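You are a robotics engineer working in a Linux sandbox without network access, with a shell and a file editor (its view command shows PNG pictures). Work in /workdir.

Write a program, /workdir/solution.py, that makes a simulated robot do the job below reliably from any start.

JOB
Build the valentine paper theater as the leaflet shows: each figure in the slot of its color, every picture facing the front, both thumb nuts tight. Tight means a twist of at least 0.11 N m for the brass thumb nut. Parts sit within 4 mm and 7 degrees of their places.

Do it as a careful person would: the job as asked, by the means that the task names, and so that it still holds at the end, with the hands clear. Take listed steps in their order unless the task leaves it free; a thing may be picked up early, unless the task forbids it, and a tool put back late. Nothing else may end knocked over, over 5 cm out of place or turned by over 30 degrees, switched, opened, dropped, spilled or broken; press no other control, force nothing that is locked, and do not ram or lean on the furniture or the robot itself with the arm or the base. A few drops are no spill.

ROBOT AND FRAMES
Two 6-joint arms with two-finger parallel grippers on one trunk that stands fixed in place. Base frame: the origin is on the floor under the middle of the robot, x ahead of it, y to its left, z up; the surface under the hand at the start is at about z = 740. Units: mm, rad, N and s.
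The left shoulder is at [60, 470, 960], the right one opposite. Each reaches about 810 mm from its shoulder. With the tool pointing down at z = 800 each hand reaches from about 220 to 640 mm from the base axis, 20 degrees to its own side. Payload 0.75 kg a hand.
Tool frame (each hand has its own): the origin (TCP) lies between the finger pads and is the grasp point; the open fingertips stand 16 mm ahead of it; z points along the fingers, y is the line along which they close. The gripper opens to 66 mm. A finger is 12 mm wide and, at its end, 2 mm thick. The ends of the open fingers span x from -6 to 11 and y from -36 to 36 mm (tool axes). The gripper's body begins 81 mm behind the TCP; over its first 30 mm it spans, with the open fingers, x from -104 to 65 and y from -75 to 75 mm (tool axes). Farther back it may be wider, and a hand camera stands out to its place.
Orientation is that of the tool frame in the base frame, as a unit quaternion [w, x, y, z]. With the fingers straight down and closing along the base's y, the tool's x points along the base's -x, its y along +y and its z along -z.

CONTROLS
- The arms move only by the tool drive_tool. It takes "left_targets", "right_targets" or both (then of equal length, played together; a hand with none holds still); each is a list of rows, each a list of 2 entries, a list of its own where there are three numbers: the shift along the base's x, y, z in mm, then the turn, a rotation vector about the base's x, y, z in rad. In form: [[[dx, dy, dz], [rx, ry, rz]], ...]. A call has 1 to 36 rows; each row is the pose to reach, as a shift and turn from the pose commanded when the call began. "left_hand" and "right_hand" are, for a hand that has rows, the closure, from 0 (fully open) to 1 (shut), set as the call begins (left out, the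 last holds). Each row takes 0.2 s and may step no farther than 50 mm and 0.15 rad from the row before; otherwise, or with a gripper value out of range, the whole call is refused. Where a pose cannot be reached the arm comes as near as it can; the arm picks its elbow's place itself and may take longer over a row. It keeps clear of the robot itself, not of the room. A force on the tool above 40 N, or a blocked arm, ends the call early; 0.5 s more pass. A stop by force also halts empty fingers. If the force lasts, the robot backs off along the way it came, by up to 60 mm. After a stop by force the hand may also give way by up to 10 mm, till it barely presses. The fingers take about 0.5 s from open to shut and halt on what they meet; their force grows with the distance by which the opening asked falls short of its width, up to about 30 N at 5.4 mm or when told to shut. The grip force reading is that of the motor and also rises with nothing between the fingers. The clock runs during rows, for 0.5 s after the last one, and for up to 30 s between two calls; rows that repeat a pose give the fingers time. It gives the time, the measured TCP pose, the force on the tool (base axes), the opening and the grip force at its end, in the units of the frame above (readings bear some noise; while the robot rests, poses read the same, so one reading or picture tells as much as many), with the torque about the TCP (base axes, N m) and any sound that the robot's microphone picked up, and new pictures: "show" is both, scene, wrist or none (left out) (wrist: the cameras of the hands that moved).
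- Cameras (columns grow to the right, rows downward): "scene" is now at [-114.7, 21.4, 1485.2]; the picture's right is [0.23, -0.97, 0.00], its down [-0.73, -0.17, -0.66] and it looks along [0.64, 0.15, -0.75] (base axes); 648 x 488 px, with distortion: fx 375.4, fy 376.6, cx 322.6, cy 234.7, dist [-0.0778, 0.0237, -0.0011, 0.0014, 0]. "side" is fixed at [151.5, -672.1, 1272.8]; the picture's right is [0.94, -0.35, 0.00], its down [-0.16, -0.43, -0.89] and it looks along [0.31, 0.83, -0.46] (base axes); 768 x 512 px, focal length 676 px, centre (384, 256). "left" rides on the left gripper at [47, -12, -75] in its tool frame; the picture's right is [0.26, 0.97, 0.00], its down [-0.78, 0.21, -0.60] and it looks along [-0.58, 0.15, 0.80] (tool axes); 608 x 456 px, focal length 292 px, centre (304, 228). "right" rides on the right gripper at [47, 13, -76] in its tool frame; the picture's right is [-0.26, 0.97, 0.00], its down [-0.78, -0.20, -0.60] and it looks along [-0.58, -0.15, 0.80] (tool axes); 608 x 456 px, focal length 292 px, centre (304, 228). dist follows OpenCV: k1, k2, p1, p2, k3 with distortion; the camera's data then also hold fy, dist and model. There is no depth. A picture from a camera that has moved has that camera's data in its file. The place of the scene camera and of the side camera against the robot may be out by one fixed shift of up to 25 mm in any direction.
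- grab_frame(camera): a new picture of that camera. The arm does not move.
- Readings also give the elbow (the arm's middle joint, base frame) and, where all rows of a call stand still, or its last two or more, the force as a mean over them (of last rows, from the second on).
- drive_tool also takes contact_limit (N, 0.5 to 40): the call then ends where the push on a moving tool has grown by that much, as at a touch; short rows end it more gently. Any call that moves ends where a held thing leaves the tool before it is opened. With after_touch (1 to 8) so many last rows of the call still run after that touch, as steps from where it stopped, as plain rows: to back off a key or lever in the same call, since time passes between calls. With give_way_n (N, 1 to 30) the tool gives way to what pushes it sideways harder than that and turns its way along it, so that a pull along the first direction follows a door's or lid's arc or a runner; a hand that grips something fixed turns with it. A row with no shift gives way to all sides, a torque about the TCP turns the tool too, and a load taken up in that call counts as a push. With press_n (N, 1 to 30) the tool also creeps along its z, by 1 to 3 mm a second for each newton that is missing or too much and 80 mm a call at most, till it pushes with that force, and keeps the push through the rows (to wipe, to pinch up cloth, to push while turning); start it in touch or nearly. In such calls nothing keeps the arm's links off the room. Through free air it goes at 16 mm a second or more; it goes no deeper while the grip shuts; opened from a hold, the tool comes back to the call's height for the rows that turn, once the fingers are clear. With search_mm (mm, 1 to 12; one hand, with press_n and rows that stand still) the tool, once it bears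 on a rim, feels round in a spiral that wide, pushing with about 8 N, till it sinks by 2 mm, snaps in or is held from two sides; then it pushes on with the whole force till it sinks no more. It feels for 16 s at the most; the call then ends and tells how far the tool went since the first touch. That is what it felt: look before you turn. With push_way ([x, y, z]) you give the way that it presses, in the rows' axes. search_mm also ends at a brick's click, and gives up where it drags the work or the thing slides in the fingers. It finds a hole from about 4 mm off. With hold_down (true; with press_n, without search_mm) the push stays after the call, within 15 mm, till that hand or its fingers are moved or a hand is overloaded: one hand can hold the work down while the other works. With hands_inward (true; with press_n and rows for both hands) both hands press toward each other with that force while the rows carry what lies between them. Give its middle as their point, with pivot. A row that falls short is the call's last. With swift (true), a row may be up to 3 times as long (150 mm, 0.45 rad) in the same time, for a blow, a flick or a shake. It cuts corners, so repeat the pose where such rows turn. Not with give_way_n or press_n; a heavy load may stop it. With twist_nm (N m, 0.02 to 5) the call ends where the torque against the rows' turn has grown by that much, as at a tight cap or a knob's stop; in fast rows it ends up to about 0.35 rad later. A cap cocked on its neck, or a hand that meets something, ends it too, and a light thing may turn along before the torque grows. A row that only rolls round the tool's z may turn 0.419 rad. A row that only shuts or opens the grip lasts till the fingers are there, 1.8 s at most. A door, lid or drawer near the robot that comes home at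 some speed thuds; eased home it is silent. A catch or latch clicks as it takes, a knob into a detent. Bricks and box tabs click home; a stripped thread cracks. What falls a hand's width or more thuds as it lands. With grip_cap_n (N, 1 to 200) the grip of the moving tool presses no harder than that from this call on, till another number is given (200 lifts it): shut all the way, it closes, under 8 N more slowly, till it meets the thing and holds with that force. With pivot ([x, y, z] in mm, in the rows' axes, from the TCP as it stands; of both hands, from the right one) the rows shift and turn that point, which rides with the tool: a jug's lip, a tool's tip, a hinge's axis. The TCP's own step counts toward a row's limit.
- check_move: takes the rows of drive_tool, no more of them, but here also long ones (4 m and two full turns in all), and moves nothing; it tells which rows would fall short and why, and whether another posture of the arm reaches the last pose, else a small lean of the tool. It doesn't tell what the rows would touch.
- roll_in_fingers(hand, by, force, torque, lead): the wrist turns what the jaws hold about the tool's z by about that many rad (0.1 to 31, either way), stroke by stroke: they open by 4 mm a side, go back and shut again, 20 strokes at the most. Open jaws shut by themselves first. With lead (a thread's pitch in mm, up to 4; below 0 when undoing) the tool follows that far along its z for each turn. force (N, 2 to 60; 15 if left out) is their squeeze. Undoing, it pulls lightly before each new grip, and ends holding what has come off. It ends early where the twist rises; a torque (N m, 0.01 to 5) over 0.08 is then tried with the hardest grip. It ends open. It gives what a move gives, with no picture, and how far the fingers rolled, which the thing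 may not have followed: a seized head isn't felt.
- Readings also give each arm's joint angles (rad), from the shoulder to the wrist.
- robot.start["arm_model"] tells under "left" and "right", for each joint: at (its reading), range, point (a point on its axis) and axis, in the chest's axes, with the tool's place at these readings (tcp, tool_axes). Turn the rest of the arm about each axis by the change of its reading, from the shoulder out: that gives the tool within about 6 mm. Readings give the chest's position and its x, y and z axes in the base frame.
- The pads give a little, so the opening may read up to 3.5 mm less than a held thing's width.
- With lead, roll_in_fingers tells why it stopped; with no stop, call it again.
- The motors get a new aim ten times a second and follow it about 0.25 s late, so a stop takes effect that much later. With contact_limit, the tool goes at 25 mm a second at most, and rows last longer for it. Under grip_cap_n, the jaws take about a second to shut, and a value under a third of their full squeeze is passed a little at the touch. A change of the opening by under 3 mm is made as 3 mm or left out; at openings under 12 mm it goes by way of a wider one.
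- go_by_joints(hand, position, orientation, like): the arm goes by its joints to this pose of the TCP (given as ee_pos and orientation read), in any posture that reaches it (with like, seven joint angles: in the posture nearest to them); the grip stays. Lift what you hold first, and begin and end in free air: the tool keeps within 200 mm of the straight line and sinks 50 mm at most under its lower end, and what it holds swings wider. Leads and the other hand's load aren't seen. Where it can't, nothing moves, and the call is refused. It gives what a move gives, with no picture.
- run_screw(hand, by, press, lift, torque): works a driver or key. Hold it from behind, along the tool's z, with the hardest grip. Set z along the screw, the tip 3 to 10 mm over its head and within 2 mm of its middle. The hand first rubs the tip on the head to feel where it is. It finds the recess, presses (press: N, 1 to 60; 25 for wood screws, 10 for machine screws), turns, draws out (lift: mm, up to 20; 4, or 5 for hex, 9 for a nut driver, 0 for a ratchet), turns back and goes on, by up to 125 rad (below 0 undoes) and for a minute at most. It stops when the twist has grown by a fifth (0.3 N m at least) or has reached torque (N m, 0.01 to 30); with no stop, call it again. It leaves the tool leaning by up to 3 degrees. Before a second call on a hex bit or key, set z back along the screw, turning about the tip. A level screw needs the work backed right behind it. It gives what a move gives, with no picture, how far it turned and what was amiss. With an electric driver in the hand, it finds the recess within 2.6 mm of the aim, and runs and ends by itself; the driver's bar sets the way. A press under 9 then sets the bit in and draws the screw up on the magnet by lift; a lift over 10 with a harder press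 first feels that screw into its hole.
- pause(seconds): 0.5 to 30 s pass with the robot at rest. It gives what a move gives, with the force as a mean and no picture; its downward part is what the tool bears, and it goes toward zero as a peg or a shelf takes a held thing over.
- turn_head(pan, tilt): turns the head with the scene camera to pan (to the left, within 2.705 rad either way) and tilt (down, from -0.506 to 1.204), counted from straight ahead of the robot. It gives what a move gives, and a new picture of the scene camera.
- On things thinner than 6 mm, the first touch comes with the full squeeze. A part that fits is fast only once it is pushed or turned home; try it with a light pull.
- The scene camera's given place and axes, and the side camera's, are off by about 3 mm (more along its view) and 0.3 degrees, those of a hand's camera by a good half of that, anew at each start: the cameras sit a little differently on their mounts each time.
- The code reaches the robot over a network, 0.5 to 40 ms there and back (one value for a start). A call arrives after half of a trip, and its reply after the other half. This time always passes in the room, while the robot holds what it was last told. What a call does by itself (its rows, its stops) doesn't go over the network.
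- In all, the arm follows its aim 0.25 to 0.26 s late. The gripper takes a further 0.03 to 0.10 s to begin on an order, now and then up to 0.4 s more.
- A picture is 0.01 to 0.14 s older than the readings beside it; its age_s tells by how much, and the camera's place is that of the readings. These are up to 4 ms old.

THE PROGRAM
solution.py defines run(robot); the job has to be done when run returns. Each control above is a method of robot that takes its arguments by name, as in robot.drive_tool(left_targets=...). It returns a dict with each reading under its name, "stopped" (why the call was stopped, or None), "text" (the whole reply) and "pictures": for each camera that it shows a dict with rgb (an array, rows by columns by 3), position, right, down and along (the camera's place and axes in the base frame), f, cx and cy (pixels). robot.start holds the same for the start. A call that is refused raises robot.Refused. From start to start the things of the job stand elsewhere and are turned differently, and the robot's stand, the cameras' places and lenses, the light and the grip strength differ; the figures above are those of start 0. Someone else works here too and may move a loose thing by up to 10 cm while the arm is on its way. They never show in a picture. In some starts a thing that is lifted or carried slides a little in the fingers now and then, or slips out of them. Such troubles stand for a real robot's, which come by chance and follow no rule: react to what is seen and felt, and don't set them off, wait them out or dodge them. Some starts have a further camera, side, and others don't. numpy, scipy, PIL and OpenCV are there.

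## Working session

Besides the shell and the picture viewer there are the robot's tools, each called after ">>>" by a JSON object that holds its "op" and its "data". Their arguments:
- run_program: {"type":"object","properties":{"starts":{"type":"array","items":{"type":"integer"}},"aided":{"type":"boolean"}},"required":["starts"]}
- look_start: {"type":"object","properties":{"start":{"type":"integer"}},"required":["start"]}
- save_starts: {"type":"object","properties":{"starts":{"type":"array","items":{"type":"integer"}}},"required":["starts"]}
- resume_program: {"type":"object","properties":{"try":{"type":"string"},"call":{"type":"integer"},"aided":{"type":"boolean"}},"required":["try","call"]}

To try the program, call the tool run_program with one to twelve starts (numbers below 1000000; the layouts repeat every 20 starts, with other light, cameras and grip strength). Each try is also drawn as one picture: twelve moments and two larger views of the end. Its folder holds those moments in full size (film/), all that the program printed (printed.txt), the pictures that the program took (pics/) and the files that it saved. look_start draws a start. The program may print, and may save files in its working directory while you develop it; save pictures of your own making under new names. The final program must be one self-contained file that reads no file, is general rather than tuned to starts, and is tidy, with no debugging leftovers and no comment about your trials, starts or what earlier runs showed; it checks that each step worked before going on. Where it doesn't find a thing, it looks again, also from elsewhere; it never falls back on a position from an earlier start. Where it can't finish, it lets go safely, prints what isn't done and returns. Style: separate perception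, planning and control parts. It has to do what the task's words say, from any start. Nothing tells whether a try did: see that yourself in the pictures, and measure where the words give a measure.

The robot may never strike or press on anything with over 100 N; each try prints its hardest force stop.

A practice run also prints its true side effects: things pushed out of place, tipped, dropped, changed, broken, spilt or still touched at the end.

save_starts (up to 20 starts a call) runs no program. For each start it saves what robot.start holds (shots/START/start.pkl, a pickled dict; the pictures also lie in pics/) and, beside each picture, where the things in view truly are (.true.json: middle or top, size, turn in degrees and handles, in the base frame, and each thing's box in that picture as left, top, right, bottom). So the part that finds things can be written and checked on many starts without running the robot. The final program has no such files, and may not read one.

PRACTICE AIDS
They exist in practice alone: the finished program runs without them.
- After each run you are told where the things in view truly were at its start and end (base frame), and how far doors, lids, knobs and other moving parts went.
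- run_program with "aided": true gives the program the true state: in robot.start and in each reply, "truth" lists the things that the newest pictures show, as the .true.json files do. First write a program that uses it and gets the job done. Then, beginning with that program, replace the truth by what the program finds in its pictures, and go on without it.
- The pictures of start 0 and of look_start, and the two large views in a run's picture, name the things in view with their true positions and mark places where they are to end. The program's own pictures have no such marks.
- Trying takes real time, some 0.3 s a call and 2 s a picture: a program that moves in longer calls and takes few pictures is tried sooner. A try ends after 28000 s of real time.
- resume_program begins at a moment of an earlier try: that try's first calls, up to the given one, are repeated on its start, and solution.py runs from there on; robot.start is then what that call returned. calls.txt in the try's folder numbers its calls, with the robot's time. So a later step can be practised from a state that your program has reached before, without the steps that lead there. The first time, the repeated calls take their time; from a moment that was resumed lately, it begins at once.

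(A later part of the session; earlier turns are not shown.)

```bash
cd /workdir; for s in 340 341 342 343 344 347 348 349 350; do echo == $s; grep -E "DROP|no drop|LOOKED|MOVE|TROUBLE|RIGHTED|put down|closed|TEXT|Error" runs/031_start$s/out.txt | cut -c1-140; done
```

```text
== 340
25   closed 22.3 [ 0.3 -1.2  1.5  0.1  0.1 -0.1] [-1.6  2.4  2.6]
26 DROP 116.94 [-102.33  135.37  844.45]
37 LOOKED True [-106.3  144.9  760.     0.  -180.    -0. ] tilt 179.96
37 MOVE ('left', 'lean', np.float64(42.999999999999936), array([-70.2 , -23.  , 760.56]), array([ 0.87,  0.5 , -0.02]))
40 TROUBLE the left nut is not where it was seen
47 LOOKED True [-76.2 216.2 760.1  -0.  180.   -0. ] tilt 179.97
47 MOVE ('left', 'lean', np.float64(69.99999999999982), array([-125.,  160.,  760.]), array([ 0.,  0., -1.]))
57   closed 22.3 [-0.1 -1.3  1.1  0.1 -0.  -0.1] [ 0.2 -1.1  3.4]
70   put down [-121.7  156.4  760.2 -173.8  -46.5   -0. ]
72 LOOKED True [-122.5  157.5  748.    -0.    -0.1    0. ] tilt 0.06
72 RIGHTED [-122.5  157.5  748.    -0.    -0.1    0. ]
81   closed 23.6 [-0.5  0.1  0.6  0.1 -0.  -0.2] [0.6 1.1 3.4]
82 DROP 45 [-127.12  156.33  874.61]
84 TEXT ['heard: thud']
91 LOOKED True [-123.7  160.8  760.     0.   180.     0. ] tilt 179.96
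91 MOVE ('left', 'lean', np.float64(47.99999999999993), array([-50.97, -20.  , 761.54]), array([ 0.99,  0.  , -0.1 ]))
99   closed 23.2 [-0.4 -1.3  0.7 -0.1 -0.   0.2] [-1.8  3.8  2.2]
112   put down [-51.6 -18.4 760.6  -0.4  89.7   1.9]
116 LOOKED True [-51.  -15.  760.3  -0.5  90.    0.5] tilt 89.97
116 MOVE ('left', 'lean', np.float64(-1.2722218725854067e-14), array([-49.46, -40.  , 755.17]), array([0.74, 0.  , 0.67]))
125   closed 22.1 [ 0.3  0.7 -0.  -0.2  0.1 -0.1] [-2.5  4.   3.8]
135   put down [-50.4 -39.7 756.2  -0.   48.   -0.1]
138 LOOKED True [-50.  -39.8 748.    0.   -0.   -0. ] tilt 0.02
138 RIGHTED [-50.  -39.8 748.    0.   -0.   -0. ]
== 341
29   closed 23.5 [ 1.  -0.   0.6 -0.1 -0.1 -0. ] [-4.   6.3  3.3]
30 DROP 112.55 [-65.   254.46 824.01]
41 LOOKED True [-91.2 282.9 748.1  -0.   -0.2   0. ] tilt 0.17
41 RIGHTED [-91.2 282.9 748.1  -0.   -0.2   0. ]
41 no drop
43 LOOKED True [-91.4 282.9 748.1   0.   -0.2   0. ] tilt 0.17
43 RIGHTED [-91.4 282.9 748.1   0.   -0.2   0. ]
== 342
27   closed 23.8 [-0.7 -0.7  0.7  0.1  0.1 -0.1] [-2.2 -3.1  4.3]
28 DROP 119.41 [-125.   -134.77  844.65]
41 LOOKED True [-140.2  205.2  748.1   -0.    -0.1   -0. ] tilt 0.09
41 MOVE ('left', 'lean', np.float64(-90.0), array([-45., -20., 748.]), array([0., 0., 1.]))
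48   closed 23.5 [-1.   0.3  0.1  0.  -0.1 -0.2] [1.1 0.5 4.3]
58   put down [-45.9 -18.7 748.1   0.1  -0.  180. ]
62 LOOKED True [-45.9 -18.8 748.    0.   -0.   -0. ] tilt 0.02
62 RIGHTED [-45.9 -18.8 748.    0.   -0.   -0. ]
72   closed 23.5 [-1.5  1.2  1.9 -0.2 -0.2 -0. ] [-3.6 -6.5  3.4]
73 DROP 45 [-40.76 -20.   874.61]
75 TEXT ['heard: thud']
82 LOOKED True [ -62.3  -13.8  760.    -0.  -180.     0. ] tilt 179.97
82 MOVE ('right', 'lean', np.float64(89.99999704244134), array([ -45., -100.,  760.]), array([ 0.,  0., -1.]))
90   closed 23.8 [ 0.   0.8 -1.   0.1 -0.   0.1] [-4.3 -8.4  3. ]
103   put down [ -45.4 -102.7  760.1  156.    89.8    0. ]
107 LOOKED True [ -45.5 -102.8  760.1    0.   179.9    0.1] tilt 179.93
107 MOVE ('right', 'lean', np.float64(47.99999999999993), array([ -47.98, -105.17,  761.54]), array([ 0.5 ,  0.86, -0.1 ]))
116   closed 23.8 [ 0.4 -1.8 -0.   0.1 -0.   0.5] [-3.2 -5.3  3.2]
127   put down [ -51.  -103.6  760.   -49.7   85.9   44.8]
131 LOOKED True [ -51.1 -103.5  760.3  -46.    81.1   46.1] tilt 89.91
131 MOVE ('right', 'lean', np.float64(-1.2722218725854067e-14), array([-49.46, -40.  , 755.17]), array([0.74, 0.  , 0.67]))
142   closed 22.1 [-0.4 -0.7  0.5 -0.2 -0.2  0.1] [2.6 2.  4.6]
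153   put down [-54.8 -40.1 756.7   3.5  57.9  -0.8]
157 LOOKED True [-51.6 -40.1 748.    0.   -0.    0. ] tilt 0.05
157 RIGHTED [-51.6 -40.1 748.    0.   -0.    0. ]
== 343
20 TROUBLE the right nut is not where it was seen
27 LOOKED True [-130.   135.2  748.1   -0.1   -0.2    0. ] tilt 0.2
27 RIGHTED [-130.   135.2  748.1   -0.1   -0.2    0. ]
27 no drop
29 LOOKED True [-130.1  135.1  748.    -0.1   -0.    -0. ] tilt 0.07
29 RIGHTED [-130.1  135.1  748.    -0.1   -0.    -0. ]
== 344
27   closed 23.5 [ 0.   0.2  0.7 -0.1 -0.3  0.1] [-2.2 -3.3  2.3]
28 DROP 119.58 [-122.39 -155.48  844.66]
40 LOOKED True [-109.1  161.   748.     0.    -0.     0. ] tilt 0.05
40 MOVE ('left', 'lean', np.float64(-65.0), array([-65., -80., 748.]), array([0., 0., 1.]))
47   closed 22.3 [-0.2  0.1  1.  -0.1  0.  -0.1] [-3.2  2.2  3.3]
57   put down [-64.  -80.3 748.   -0.   -0.  -90.1]
60 LOOKED True [-63.9 -80.5 748.    0.   -0.   -0. ] tilt 0.06
60 RIGHTED [-63.9 -80.5 748.    0.   -0.   -0. ]
69   closed 23.8 [-1.7 -1.  -1.8 -0.1 -0.5  0. ] [-2.1 -2.8  3.7]
70 DROP 45 [-61.33 -82.12 874.61]
72 TEXT ['heard: thud']
80 LOOKED True [ -77.1  -75.9  760.     0.  -180.     0.1] tilt 179.96
80 MOVE ('left', 'lean', np.float64(47.99999999999993), array([-70.17,  22.98, 761.54]), array([ 0.86, -0.5 , -0.1 ]))
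88   closed 22.3 [-0.7 -0.4  0.8  0.   0.   0.4] [-3.3  5.2  4.1]
99   put down [-70.3  23.8 760.4  24.3  87.6 -23.3]
103 LOOKED True [-70.2  23.9 760.3  23.2  87.7 -23.3] tilt 89.93
103 MOVE ('right', 'lean', np.float64(-14.00000000000001), array([-107.91,  -98.32,  752.42]), array([ 0.48, -0.28,  0.83]))
114   closed 22.3 [ 1.4 -1.3  0.5 -0.5  0.3 -0.1] [2.  1.6 7.9]
127   put down [-104.3  -95.   749.5    7.3   33.4  -28.4]
129 LOOKED True [-109.9  -97.5  748.1    0.1   -0.1    0. ] tilt 0.13
129 RIGHTED [-109.9  -97.5  748.1    0.1   -0.1    0. ]
== 347
25   closed 24.1 [ 0.1  0.8 -0.  -0.1 -0.   0.2] [-3.  -3.9  2.9]
26 DROP 113.71 [-122.25 -164.76  824.13]
38 LOOKED True [-130.   135.3  748.1   -0.1   -0.1    0. ] tilt 0.13
38 RIGHTED [-130.   135.3  748.1   -0.1   -0.1    0. ]
38 no drop
40 LOOKED True [-129.9  135.4  748.    -0.1   -0.1    0. ] tilt 0.13
40 RIGHTED [-129.9  135.4  748.    -0.1   -0.1    0. ]
== 348
29   closed 23.5 [ 0.3  0.1  1.4 -0.   0.1 -0.2] [-2.7  1.1  2.8]
30 DROP 113.38 [-122.25  184.77  824.1 ]
42 LOOKED True [-193.4  184.2  752.     0.  -180.    -0.1] tilt 179.94
42 MOVE ('right', 'lean', np.float64(47.99999999999993), array([-127.98, -194.83,  761.54]), array([ 0.5 , -0.86, -0.1 ]))
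53   closed 23.5 [-0.9 -1.1  0.8  0.3 -0.3  0.2] [-0.6 -2.9  2.7]
66   put down [-131.6 -195.   760.    47.1   80.6  -46.8]
70 LOOKED True [-130.2 -194.5  760.3   46.5   81.   -46.6] tilt 89.97
70 MOVE ('right', 'lean', np.float64(-1.2722218725854067e-14), array([-49.46,  60.  , 755.17]), array([0.74, 0.  , 0.67]))
77   closed 22.0 [ 0.5 -1.3  1.4  0.2 -0.2  0. ] [0.9 1.  6. ]
90   put down [-55.2  60.6 758.4   4.7  64.7  -3.5]
94 LOOKED True [-51.   60.2 748.1  -0.1  -0.1  -0. ] tilt 0.1
94 RIGHTED [-51.   60.2 748.1  -0.1  -0.1  -0. ]
94 no drop
96 LOOKED True [-50.9  60.3 748.   -0.1  -0.1   0. ] tilt 0.09
96 RIGHTED [-50.9  60.3 748.   -0.1  -0.1   0. ]
== 349
25   closed 23.5 [-1.5  0.   1.1 -0.2 -0.3  0.1] [-0.9 -2.1  2.8]
26 DROP 114.67 [-125.   -134.55  844.23]
37 LOOKED True [-130.   135.2  748.    -0.1   -0.     0. ] tilt 0.07
37 RIGHTED [-130.   135.2  748.    -0.1   -0.     0. ]
37 no drop
39 LOOKED True [-129.9  135.2  748.    -0.    -0.     0. ] tilt 0.05
39 RIGHTED [-129.9  135.2  748.    -0.    -0.     0. ]
== 350
29   closed 23.8 [ 0.2  3.6  0.3 -0.5  0.   0.1] [-1.9  1.8  3.2]
30 DROP 120.78 [-122.42  184.46  804.75]
42 LOOKED True [-130.8  172.9  748.     0.    -0.     0. ] tilt 0.02
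42 RIGHTED [-130.8  172.9  748.     0.    -0.     0. ]
50   closed 23.8 [ 0.6  1.6  1.1  0.1 -0.1 -0.3] [-2.8  2.5  3.4]
51 DROP 45 [-127.12  176.33  874.61]
55 TEXT ['heard: thud']
62 LOOKED True [-120.7  183.3  760.     0.   180.     0. ] tilt 179.98
62 MOVE ('left', 'lean', np.float64(42.999999999999936), array([-128.  ,  194.8 ,  760.56]), array([ 0.5 ,  0.87, -0.02]))
70   closed 23.8 [-0.4  0.1  0.8 -0.  -0.1 -0.2] [-3.4  5.   3.3]
81   put down [-131.5  196.6  759.1  -47.2   81.6   46.4]
83 LOOKED True [-132.1  196.2  760.3  -47.5   80.5   47.6] tilt 89.88
83 MOVE ('left', 'lean', np.float64(-1.2722218725854067e-14), array([-128.86,  137.77,  755.17]), array([0.64, 0.37, 0.67]))
92   closed 22.1 [-0.   0.8  0.4  0.1 -0.2  0.4] [ 3.4 -1.8  7.4]
102   put down [-124.7  141.6  745.4  -14.1   48.7   28.7]
104 LOOKED True [-129.7  138.4  748.    -0.1   -0.1   -0. ] tilt 0.11
104 RIGHTED [-129.7  138.4  748.    -0.1   -0.1   -0. ]
```

```bash
cd /workdir; for s in 345 346 351; do echo == $s; grep -E "DIP|STUCK|stuck|peck|TROUBLE|Error|JOB|SLID" runs/031_start$s/out.txt | cut -c1-140; done
```

```text
== 345
19 JOB puppy left 1.63 tilt 42.0 sweep 0.0 drop 0 skew 0
39 TROUBLE the left arm stopped: out of reach
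== 346
== 351
19 JOB lamb left 0.01 tilt 30.0 sweep 0.0 drop 0 skew 0
39 DIP 0 [2.92 1.18] -0.04 [ 0.02  1.    1.    1.   -1.   -1.  ] 2.3
40 DIP 0 [-0.46 -1.19] 0.34 [ 0.89  1.    1.    1.   -1.   -1.  ] 2.6
41 DIP 0 [-0.74 -2.29] 0.17 [ 1.  1.  1.  1. -1. -1.] 2.3
42 DIP 0 [2.  2.1] 0.46 [-1.  1.  1.  1. -1. -1.] 2.4
43 DIP 0 [-1.72 -2.1 ] -0.07 [ 1.  1.  1.  1. -1. -1.] 2.4
44 DIP 0 [1.09 1.21] 0.31 [-1.  1.  1.  1. -1. -1.] 2.5
45 DIP 0 [-2.17 -3.02] 0.17 [ 1.  1.  1.  1. -1. -1.] 2.4
46 DIP 1 [1.9  1.99] 0.37 [-1.  1.  1.  1. -1. -1.] 3.4
47 DIP 1 [1.21 1.25] 0.44 [-1.  1.  1.  1. -1. -1.] 3.3
48 DIP 1 [0.2  1.16] 0.59 [-1.  1.  1.  1. -1. -1.] 3.4
49 DIP 1 [-1.39  0.87] 0.14 [-1.  1.  1.  1. -1. -1.] 3.4
50 DIP 1 [1.89 0.44] 0.28 [-1.  1.  1.  1. -1. -1.] 3.4
51 DIP 1 [ 0.09 -0.69] 0.02 [-1.  1.  1.  1. -1. -1.] 3.3
52 DIP 1 [ 0.09 -1.04] 0.23 [-1.  1.  1.  1. -1. -1.] 3.4
55     stuck? 0.79 0.81
55 STUCK False
59     peck [-0. -0.] [-2.81  0.2   0.13] [-8.5  4.8  4.3]
63     peck [ 0.15 -0.  ] [ 0.45  2.12 -0.03] [-4.7  2.4  3.8]
64     peck [ 0.15 -0.  ] [ 1.67  0.44 -0.24] [-0.5  0.   4.3]
67     peck [-0. -0.] [-2.    0.99  0.06] [-7.1  4.8  5.3]
69     peck [ 0.15 -0.15] [2.04 0.17 0.47] [-2.4  1.   4. ]
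72     peck [-0.   -0.15] [ 0.69 -1.31  0.01] [-0.1 -0.5  3.2]
73     peck [-0. -0.] [ 1.16 -0.23  0.61] [1.1 0.2 2.9]
77     peck [-0.    0.15] [-1.75  0.34  0.23] [-2.6  1.7  3.1]
78     peck [-0. -0.] [ 0.41 -0.54 -0.85] [ 0.8 -1.1  2.6]
82     peck [-0.15  0.3 ] [-1.79  0.28 -0.  ] [-7.9  4.6  4.5]
94 JOB puppy left 0.24 tilt 30.0 sweep 0.0 drop 0 skew 0
118 DIP 1 [0.42 0.11] -0.23 [-1.  1.  1.  1. -1. -1.] 3.5
119 DIP 1 [ 2.19 -1.11] -0.07 [-1.  1.  1.  1. -1. -1.] 3.6
120 DIP 1 [ 0.44 -0.03] -0.03 [-1.  1.  1.  1. -1. -1.] 3.6
121 DIP 1 [-0.7  -0.53] 0.01 [-1.  1.  1.  1. -1. -1.] 3.5
122 DIP 1 [-2.14  1.  ] -0.06 [-1.  1.  1.  1. -1. -1.] 3.4
123 DIP 1 [1.58 1.05] -0.04 [-1.  1.  1.  1. -1. -1.] 3.6
124 DIP 1 [-0.46 -1.4 ] 0.02 [-1.  1.  1.  1. -1. -1.] 3.5
125 DIP 0 [-0.16 -0.53] -0.29 [-0.64  1.    1.    1.   -1.   -1.  ] 2.4
126 DIP 0 [-0.92  0.01] -0.29 [-1.  1.  1.  1. -1. -1.] 2.6
127 DIP 0 [1.57 1.66] 0.04 [-1.  1.  1.  1. -1. -1.] 2.6
128 DIP 0 [-2.42 -0.74] -0.27 [ 1.  1.  1.  1. -1. -1.] 2.3
129 DIP 0 [1.45 0.29] -0.16 [-1.  1.  1.  1. -1. -1.] 2.6
130 DIP 0 [-1.88 -1.76] -0.2 [ 1.  1.  1.  1. -1. -1.] 2.5
131 DIP 0 [ 1.39 -0.26] -0.07 [-1.  1.  1.  1. -1. -1.] 2.6
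134     stuck? 0.76 0.75
134 STUCK False
138     peck [-0. -0.] [-0.47  0.97 -6.32] [ 1.9 -0.7  2.4]
```

```bash
cd /workdir; ls; wc -l src/*.py; ls runs | tail -30; cat dev/build.sh; cat dev/final.py
```

```text
__pycache__
bak
dev
pics
runs
shots
solution.py
src
start0
tmp
   103 src/a_math.py
    88 src/b_shape.py
   182 src/c_kit.py
   216 src/d_vision.py
   120 src/e_belief.py
   128 src/f_arm.py
   274 src/g_world.py
   170 src/h_plan.py
   536 src/i_jobs.py
   169 src/j_hand.py
   407 src/k_skills.py
   285 src/l_run.py
  2678 total
029_start417
029_start418
029_start426
029_start430
029_start435
029_start437
030_start1000
030_start1001
030_start1002
030_start1003
030_start1004
030_start1005
030_start1006
030_start1007
030_start1008
030_start1009
030_start1010
030_start1011
031_start340
031_start341
031_start342
031_start343
031_start344
031_start345
031_start346
031_start347
031_start348
031_start349
031_start350
031_start351
#!/bin/bash
cd /workdir; cat src/*.py "$@" dev/rec.py > solution.py; python3 -m py_compile solution.py && echo built
"""Build the final solution.py: src/*.py without the dev lines."""
import glob,re,sys,ast
parts=[''.join(l for l in open(f) if not l.rstrip().endswith('# dev')).strip('\n') for f in sorted(glob.glob('/workdir/src/*.py'))]
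text='\n\n\n'.join(parts)+'\n'
text=re.sub(r'\n{4,}','\n\n\n',text)
out=sys.argv[1] if len(sys.argv)>1 else '/workdir/solution.py'
open(out,'w').write(text); tree=ast.parse(text)
words=re.findall(r'\w+',text)
names={n.name for n in ast.walk(tree) if isinstance(n,(ast.FunctionDef,ast.ClassDef))}|{n.id for n in ast.walk(tree) if isinstance(n,ast.Name) and isinstance(n.ctx,ast.Store)}|{n.attr for n in ast.walk(tree) if isinstance(n,ast.Attribute) and isinstance(n.ctx,ast.Store)}|{a.arg for n in ast.walk(tree) if isinstance(n,ast.arguments) for a in n.args}
print('used once:',sorted(n for n in names if words.count(n)<2))
print('lines',text.count('\n'),'over 130:',sum(len(l)>130 for l in text.split('\n')),'over 120:',sum(len(l)>120 for l in text.split('\n')), 'say' in words, 'six(' in text.replace('as_six(',''))
```

```bash
cd /workdir; cp -r src bak/src_031; cat src/g_world.py
```

```text
# ============================================================================
# Perception: the things on the board, and finding them
# ============================================================================

def from_above(view, image, level, x_range, y_range, cell):
    """An image of the view as it lies on a level plane: rows along x, columns along y."""
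    x, y = np.meshgrid(np.arange(*x_range, cell), np.arange(*y_range, cell), indexing="ij")
    points = apply(inverse(view.pose), np.dstack([x, y, np.full(x.shape, level)]))
    pixels = np.where(points[..., 2:] > 10, view.pixels(points), -10).astype(np.float32)
    return cv2.remap(image, pixels[..., 0], pixels[..., 1], cv2.INTER_LINEAR)


def best_places(evidence, footprint, headings, cell, rim, gap):
    """Score a footprint at every cell and heading: evidence inside it counts for it, evidence round it against it."""
    half = int(np.linalg.norm(footprint, axis=1).max() / cell + rim / cell + 2)
    padded = np.pad(evidence.astype(np.float32), half)
    scores = []
    for angle in headings:
        inside = np.zeros((2 * half + 1,) * 2, np.uint8)
        corners = footprint @ turn(EZ * angle)[:2, :2].T / cell + half
        cv2.fillPoly(inside, [np.rint(corners[:, ::-1] * 16).astype(np.int32)], 1, shift=4)
        outside = cv2.distanceTransform(1 - inside, cv2.DIST_L2, 3) * cell
        around = (outside > gap) & (outside < rim)
        kernel = 0.5 * (inside / inside.sum() - around / around.sum())
        scores.append(cv2.matchTemplate(padded, kernel.astype(np.float32), cv2.TM_CCORR))
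    return np.max(scores, 0), np.asarray(headings)[np.argmax(scores, 0)]


def strangeness(view, drawing):
    """Where the mat or the table should show: 1 where something else does, -1 where they do. Elsewhere 0."""
    rgb = cv2.GaussianBlur(view.rgb.astype(np.float32), (0, 0), 0.8) + 8
    tint, bright = rgb / rgb.sum(2, keepdims=True), rgb.sum(2)
    drawn = drawing.colours[drawing.face]
    drawn /= drawn.sum(2, keepdims=True)
    strange, known = np.ones(bright.shape, np.float32), np.zeros(bright.shape, bool)
    for ground in (MAT, TABLE, WOOD):
        there = (np.abs(drawn - np.divide(ground, sum(ground))).sum(2) < 0.004) & ~view.robot
        if there.sum() > 200:
            unlike = np.maximum(np.linalg.norm(tint - np.median(tint[there], 0), axis=2) / 0.038,
                                (bright / np.percentile(bright[there], 75) - 1) / 0.25)
            near = cv2.dilate(there.astype(np.uint8), np.ones((5, 5), np.uint8)) > 0
            strange[near] = np.minimum(strange, 2 * unlike - 2)[near]
            known |= there
    known = cv2.erode(known.astype(np.uint8), np.ones((3, 3), np.uint8)) > 0
    return np.maximum(strange, -1) * known


Doubt = namedtuple("Doubt", "body shift degrees frame", defaults=[None])


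class World:
    def __init__(self, start):
        belief = self.belief = Belief()
        self.trunk = Body(belief, "trunk", None, pose())
        self.head = Body(belief, "head camera", None, pose(), self.trunk)
        self.arms = {name: Arm(belief, self.trunk, name, start) for name in SIDES}
        self.table = Body(belief, "table", table_shape(), pose())
        self.board = Body(belief, "board", board_shape(), pose())
        self.stage = Body(belief, "stage", stage_shape(), pose(STAGE_HOME), None, (2, 2, 0), (0, 0, 1))
        parts = [Body(belief, name, cut_out_shape(*look), pose((*stand, 752)), None, (0.2, 0.2, 0.1), (0.5, 1.5, 0.5))
                 for name, (stand, _, *look) in CUT_OUTS.items()]
        parts += [Body(belief, name, flat_shape(*look), pose((*stand, 751)), None, (0.2, 0.2, 0.1), (0.1, 1.5, 0.1))
                  for name, (stand, _, *look) in FLATS.items()]
        parts += [Body(belief, name + " wall", wall_shape(), wall_pose(side, *WALL_STAND, 763), None,
                       (0.2, 0.2, 0.1), (1, 0.1, 0.2)) for name, side in SIDES.items()]
        parts += [Body(belief, "roof", roof_shape(), pose())]
        parts += [Body(belief, name + " nut", nut_shape(), pose()) for name in SIDES]
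        self.fingers = [Body(belief, "finger", finger_shape(side), pose()) for side in (1, -1)]
        self.parts, self.arm_gap = {part.name: part for part in parts}, 38.0
        self.unplaced = {self.parts[name] for name in ("roof", "left nut", "right nut")}

    def drawn(self):
        placed = [part for part in self.parts.values() if part not in self.unplaced]
        return [self.table, self.board, self.stage] + placed

    def held_by(self, arm):
        return next((part for part in self.parts.values() if part.parent is arm), None)

    def other(self, arm):
        return next(one for one in self.arms.values() if one is not arm)

    def see(self, view, *doubts):
        """Take in a picture. A doubted body that does not show where it is believed to be is sought farther off."""
        belief, drawn = self.belief, self.drawn()
        groups = [[body for body in drawn if body.rides_on(doubt.body)] for doubt in doubts]
        seen = belief.fit(view, [body for body in drawn[1:] if not any(body in group for group in groups)], drawn)
        for doubt, group in zip(doubts, groups):
            before = belief.snapshot()
            near = belief.fit(view, group, drawn)
            if agreement(near) < 0.7:
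                after = belief.snapshot()
                belief.restore(before)
                doubt.body.loosen(*doubt[1:])
                far = belief.fit(view, group, drawn)
                if agreement(far) > agreement(near) + 0.12:
                    say('   WIDE', doubt.body.name, agreement(near), agreement(far), six(inverse(after[1][belief.members.index(doubt.body)]) @ doubt.body.state))  # dev
                    near = far
                else:
                    belief.restore(after)
            seen.update(near)
        keep(view, drawn)  # dev
        return seen

    def lose(self, part):
        part.put(None, part.pose, 0, 0)
        self.unplaced.add(part)

    def slide_stage(self, place, about):
        """The stage was pulled to about this place by a hand at that point. The board may have gone along a little."""
        self.trunk.loosen((0.7, 0.7, 0), (0, 0, 0.07), pose())
        self.stage.put(None, pose((*place[:2, 3], STAGE_TOP), turn(EZ * heading(place))), 0, 0)
        self.stage.loosen((1.5, 1.5, 0), (0, 0, 2.5), pose(about))

    def find_stage(self, view):
        """Seek the stage, with what stands on it, near its last place and then all round that."""
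        stage, group = self.stage, [body for body in self.drawn() if body.rides_on(self.stage)]
        seen = self.see(view, Doubt(stage, (30, 30, 0), (0, 0, 15)))
        last, best = stage.pose, (agreement({body: seen[body] for body in group}), self.belief.snapshot())
        before = best[1]
        for shift in circle((0, 0), 130, 8):
            if best[0] > 0.5:
                break
            self.belief.restore(before)
            stage.put(None, shifted(last, (*shift, 0)), (25, 25, 0), (0, 0, 15))
            merit = agreement(self.belief.fit(view, group, self.drawn()))
            if merit > best[0] + 0.05:
                best = merit, self.belief.snapshot()
        self.belief.restore(best[1])
        say('   stage', best[0], six(stage.pose))  # dev
        return best[0] > 0.4

    def likely_places(self, view, footprint, height, headings, count=3):
        """The places on and round the board at which something of this outline and height shows, the best first."""
        cell, x_range, y_range = 2.0, (-240, 180), (-420, 420)
        strange = strangeness(view, Drawing(view, self.drawn()))
        evidence = from_above(view, strange, BOARD_TOP + height, x_range, y_range, cell)
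        score, angle = best_places(evidence, footprint, headings, cell, 12, 5)
        for _ in range(count):
            row, column = np.unravel_index(np.argmax(score), score.shape)
            spot = x_range[0] + row * cell, y_range[0] + column * cell
            ground = BOARD_TOP if (np.abs(spot) < np.divide(BOARD_SIZE, 2)).all() else TABLE_TOP
            yield score[row, column], pose((*spot, ground), turn(EZ * angle[row, column]))
            cv2.circle(score, (int(column), int(row)), 12, -9.0, -1)

    def try_guesses(self, view, part, guesses):
        """Fit a lost part from each guess (a score, a pose and how far that may be off), and keep the best good fit."""
        before, best = self.belief.snapshot(), (1.0, None)
        for score, place, *spreads in guesses:
            self.belief.restore(before)
            part.put(None, place, 0, 0)
            part.loosen(*spreads)
            merit = score + agreement(self.belief.fit(view, [part], self.drawn() + [part]))
            if part.pose[2, 2] < 0.9:
                merit += room(apply(part.pose, part.shape.samples[:, :3]), [self.board, self.stage], -1.5) / 15 + 0.1
            say('   candidate', part.name, score, merit, six(part.pose))  # dev
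            if merit > best[0] and all(apart(part.pose, other.pose)[0] > 15 for other in self.drawn()[3:]):
                best = merit, self.belief.snapshot()
        self.belief.restore(best[1] or before)
        if best[1]:
            self.unplaced.remove(part)

    def find_loose(self, view, part):
        """Seek the roof or a nut in a picture."""
        if part.name == "roof":
            places = self.likely_places(view, rectangle((0, 0), ROOF_SIZE), 15, np.arange(0, 180, 4) * DEG)
            guesses = [(score, shifted(place, EZ * (BOARD_TOP + 7 - place[2, 3])), (3, 3, 2), (4, 6, 2))
                       for score, place in places]
        else:
            places = self.likely_places(view, circle((0, 0), NUT_WIDTH), 8, [0.0])
            guesses = [(score, place, (3, 3, 0), 0) for score, place in places]
        self.try_guesses(view, part, guesses)

    def nut_guesses(self, view, part):
        """On either face, level or leaning, or on edge."""
        tips = [(0, 0), (180, 0), *product((20, 160), range(0, 360, 90)), *product([90], range(0, 360, 30))]
        for score, place in list(self.likely_places(view, circle((0, 0), NUT_WIDTH - 3), 8, [0.0], 2)):
            for tilt, angle in tips:
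                guess, slack = tipped(part, turned(place, EZ * angle * DEG), tilt), 8 if tilt % 90 else 0.3
                spreads = (3.5, 3.5, 0.2), (slack, slack, 12 * (tilt == 90)), pose(apply(guess, EZ * NUT_HEIGHT / 2))
                yield (min(score, 0.6) - slack / 80, guess, *spreads)

    def bush_guesses(self, view, part, stand):
        """Upright in or on its stand, or lying or leaning on either face."""
        yield from [(0.55, stand, 0.5, 2)] + [(0.55, stand @ pose((x, 0, TAB)), (2, 3, 0.5), 3) for x in (-5, 5)]
        footprint = np.array(CUT_OUTS[part.name][2])[:, ::-1] - (BUSH_MIDDLE, 0)
        tilts = (0 * EY, 30 * EY, -30 * EY, 18 * EX, -18 * EX)
        for score, place in list(self.likely_places(view, footprint, 6, np.arange(0, 180, 10) * DEG, 2)):
            for angle, back, tilt in product((0, np.pi), (False, True), tilts):
                guess, slack = lying(part, turned(place, EZ * angle), back, tilt), 6 if tilt.any() else 0.5
                hinge = pose(lowest_point(part, guess))
                yield min(score, 0.6) - slack / 80, guess, (3.5, 3.5, 0.2), (slack, slack, 7), hinge

    def find_fallen(self, view, part, stand):
        """Seek the bush or a nut in a picture, whichever way up it has come to lie."""
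        self.see(view)
        guesses = self.bush_guesses(view, part, stand) if part.name == "bush" else self.nut_guesses(view, part)
        self.try_guesses(view, part, [guess for guess in guesses if guess[0] > 0.2])
        keep(view, self.drawn())  # dev

    def find_rolled(self, view, part, angle):
        """Seek the held bush, which has rolled in its plane by about this angle, either way and about either end."""
        arm, pivots = part.parent, [np.array((0, y, BUSH_MIDDLE)) for y in (-28, 0, 28)]
        guesses = [(0.6, part.pose @ pose(pivot, turn(EX * angle * way)) @ pose(-pivot), (2, 3, 3), (5, 6, 2))
                   for pivot in pivots for way in (1, -1)]
        self.lose(part)
        self.try_guesses(view, part, guesses)
        self.unplaced.discard(part)
        part.put(arm, inverse(arm.pose) @ part.pose, 0.5, 0.5)

    def find_slid(self, views, doubt):
        """Seek a held part lower in the fingers, and believe that if the pictures show it clearly better there."""
        part, before, fits = doubt.body, self.belief.snapshot(), []
        for fall in (0, 7, 14):
            self.belief.restore(before)
            part.correct(np.r_[-EZ * fall, 0, 0, 0])
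            part.loosen(*doubt[1:])
            seen = {view: self.belief.fit(view, [part], self.drawn())[part] for view in views}
            fits.append((agreement(seen), self.belief.snapshot()))
        merit, after = max(fits[1:], key=lambda fit: fit[0])
        self.belief.restore(after if merit > max(0.4, fits[0][0] + 0.06) else before)
        if merit > max(0.4, fits[0][0] + 0.06): say('   SLID', part.name, fits[0][0], merit, six(inverse(before[1][self.belief.members.index(part)]) @ part.state))  # dev

    def calibrate_camera(self, arm, view):
        """Fit a hand camera's mount to the outlines of its fingers."""
        for finger, side in zip(self.fingers, (1, -1)):
            finger.put(arm, pose((0, side * arm.opening / 2, 0)), 0, 0)
        view.robot = np.zeros_like(view.robot)
        return self.belief.fit(view, self.fingers, self.fingers)

    def find_board(self, picture):
        """Place the robot against the board, which the head camera finds by its blue mat."""
        self.trunk.put(None, pose(), 0, 0)
        self.head.put(self.trunk, given_pose(picture), 13, 0.3)
        view = View(picture, self.head)
        red, _, blue = np.moveaxis(cv2.blur(view.rgb, (3, 3)).astype(np.float32), 2, 0)
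        evidence = np.clip(((blue - red) / (blue + red + 20) + 0.05) * 10, -1, 1) * ~view.robot
        cell, x_range, y_range = 5, (100, 950), (-700, 700)
        score, angle = best_places(from_above(view, evidence, BOARD_TOP, x_range, y_range, cell),
                                   rectangle((0, 0), BOARD_SIZE), np.arange(-24, 25, 3) * DEG, cell, 30, 0)
        row, column = np.unravel_index(np.argmax(score), score.shape)
        board = pose((x_range[0] + row * cell, y_range[0] + column * cell, 0), turn(EZ * angle[row, column]))
        self.trunk.put(None, inverse(board), 0, 0)
        self.trunk.loosen((20, 20, 2), (0, 0, 2), pose())
        return self.belief.fit(view, self.drawn()[1:], self.drawn())


def lowest_point(part, place):
    corners = apply(place, part.shape.corners)
    return corners[np.argmin(corners[:, 2])]


def middle_of(part):
    return apply(part.pose, EZ * part.shape.corners[:, 2].max() / 2)


def resting(part, place, frame):
    return shifted(place, EZ * (frame[2, 3] - lowest_point(part, place)[2]))


def tipped(nut, frame, tilt):
    """A nut on a frame's origin, tipped by so many degrees about that frame's y."""
    return resting(nut, frame @ pose(rotation=turn(EY * tilt * DEG)) @ pose(-EZ * NUT_HEIGHT / 2), frame)


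def lying(bush, frame, back, tilt=0 * EY):
    """The bush lying on a frame's origin: foot toward -x, back or picture up, and then tilted by so many degrees."""
    place = frame @ pose(rotation=turn(tilt * DEG) @ turn(EY * np.pi / 2) @ turn(EZ * np.pi * back))
    return resting(bush, place @ pose(-EZ * BUSH_MIDDLE), frame)


def wall_pose(side, x, apart, height):
    return pose((x, side * apart, height), turn(EZ * (side < 0) * np.pi))
```

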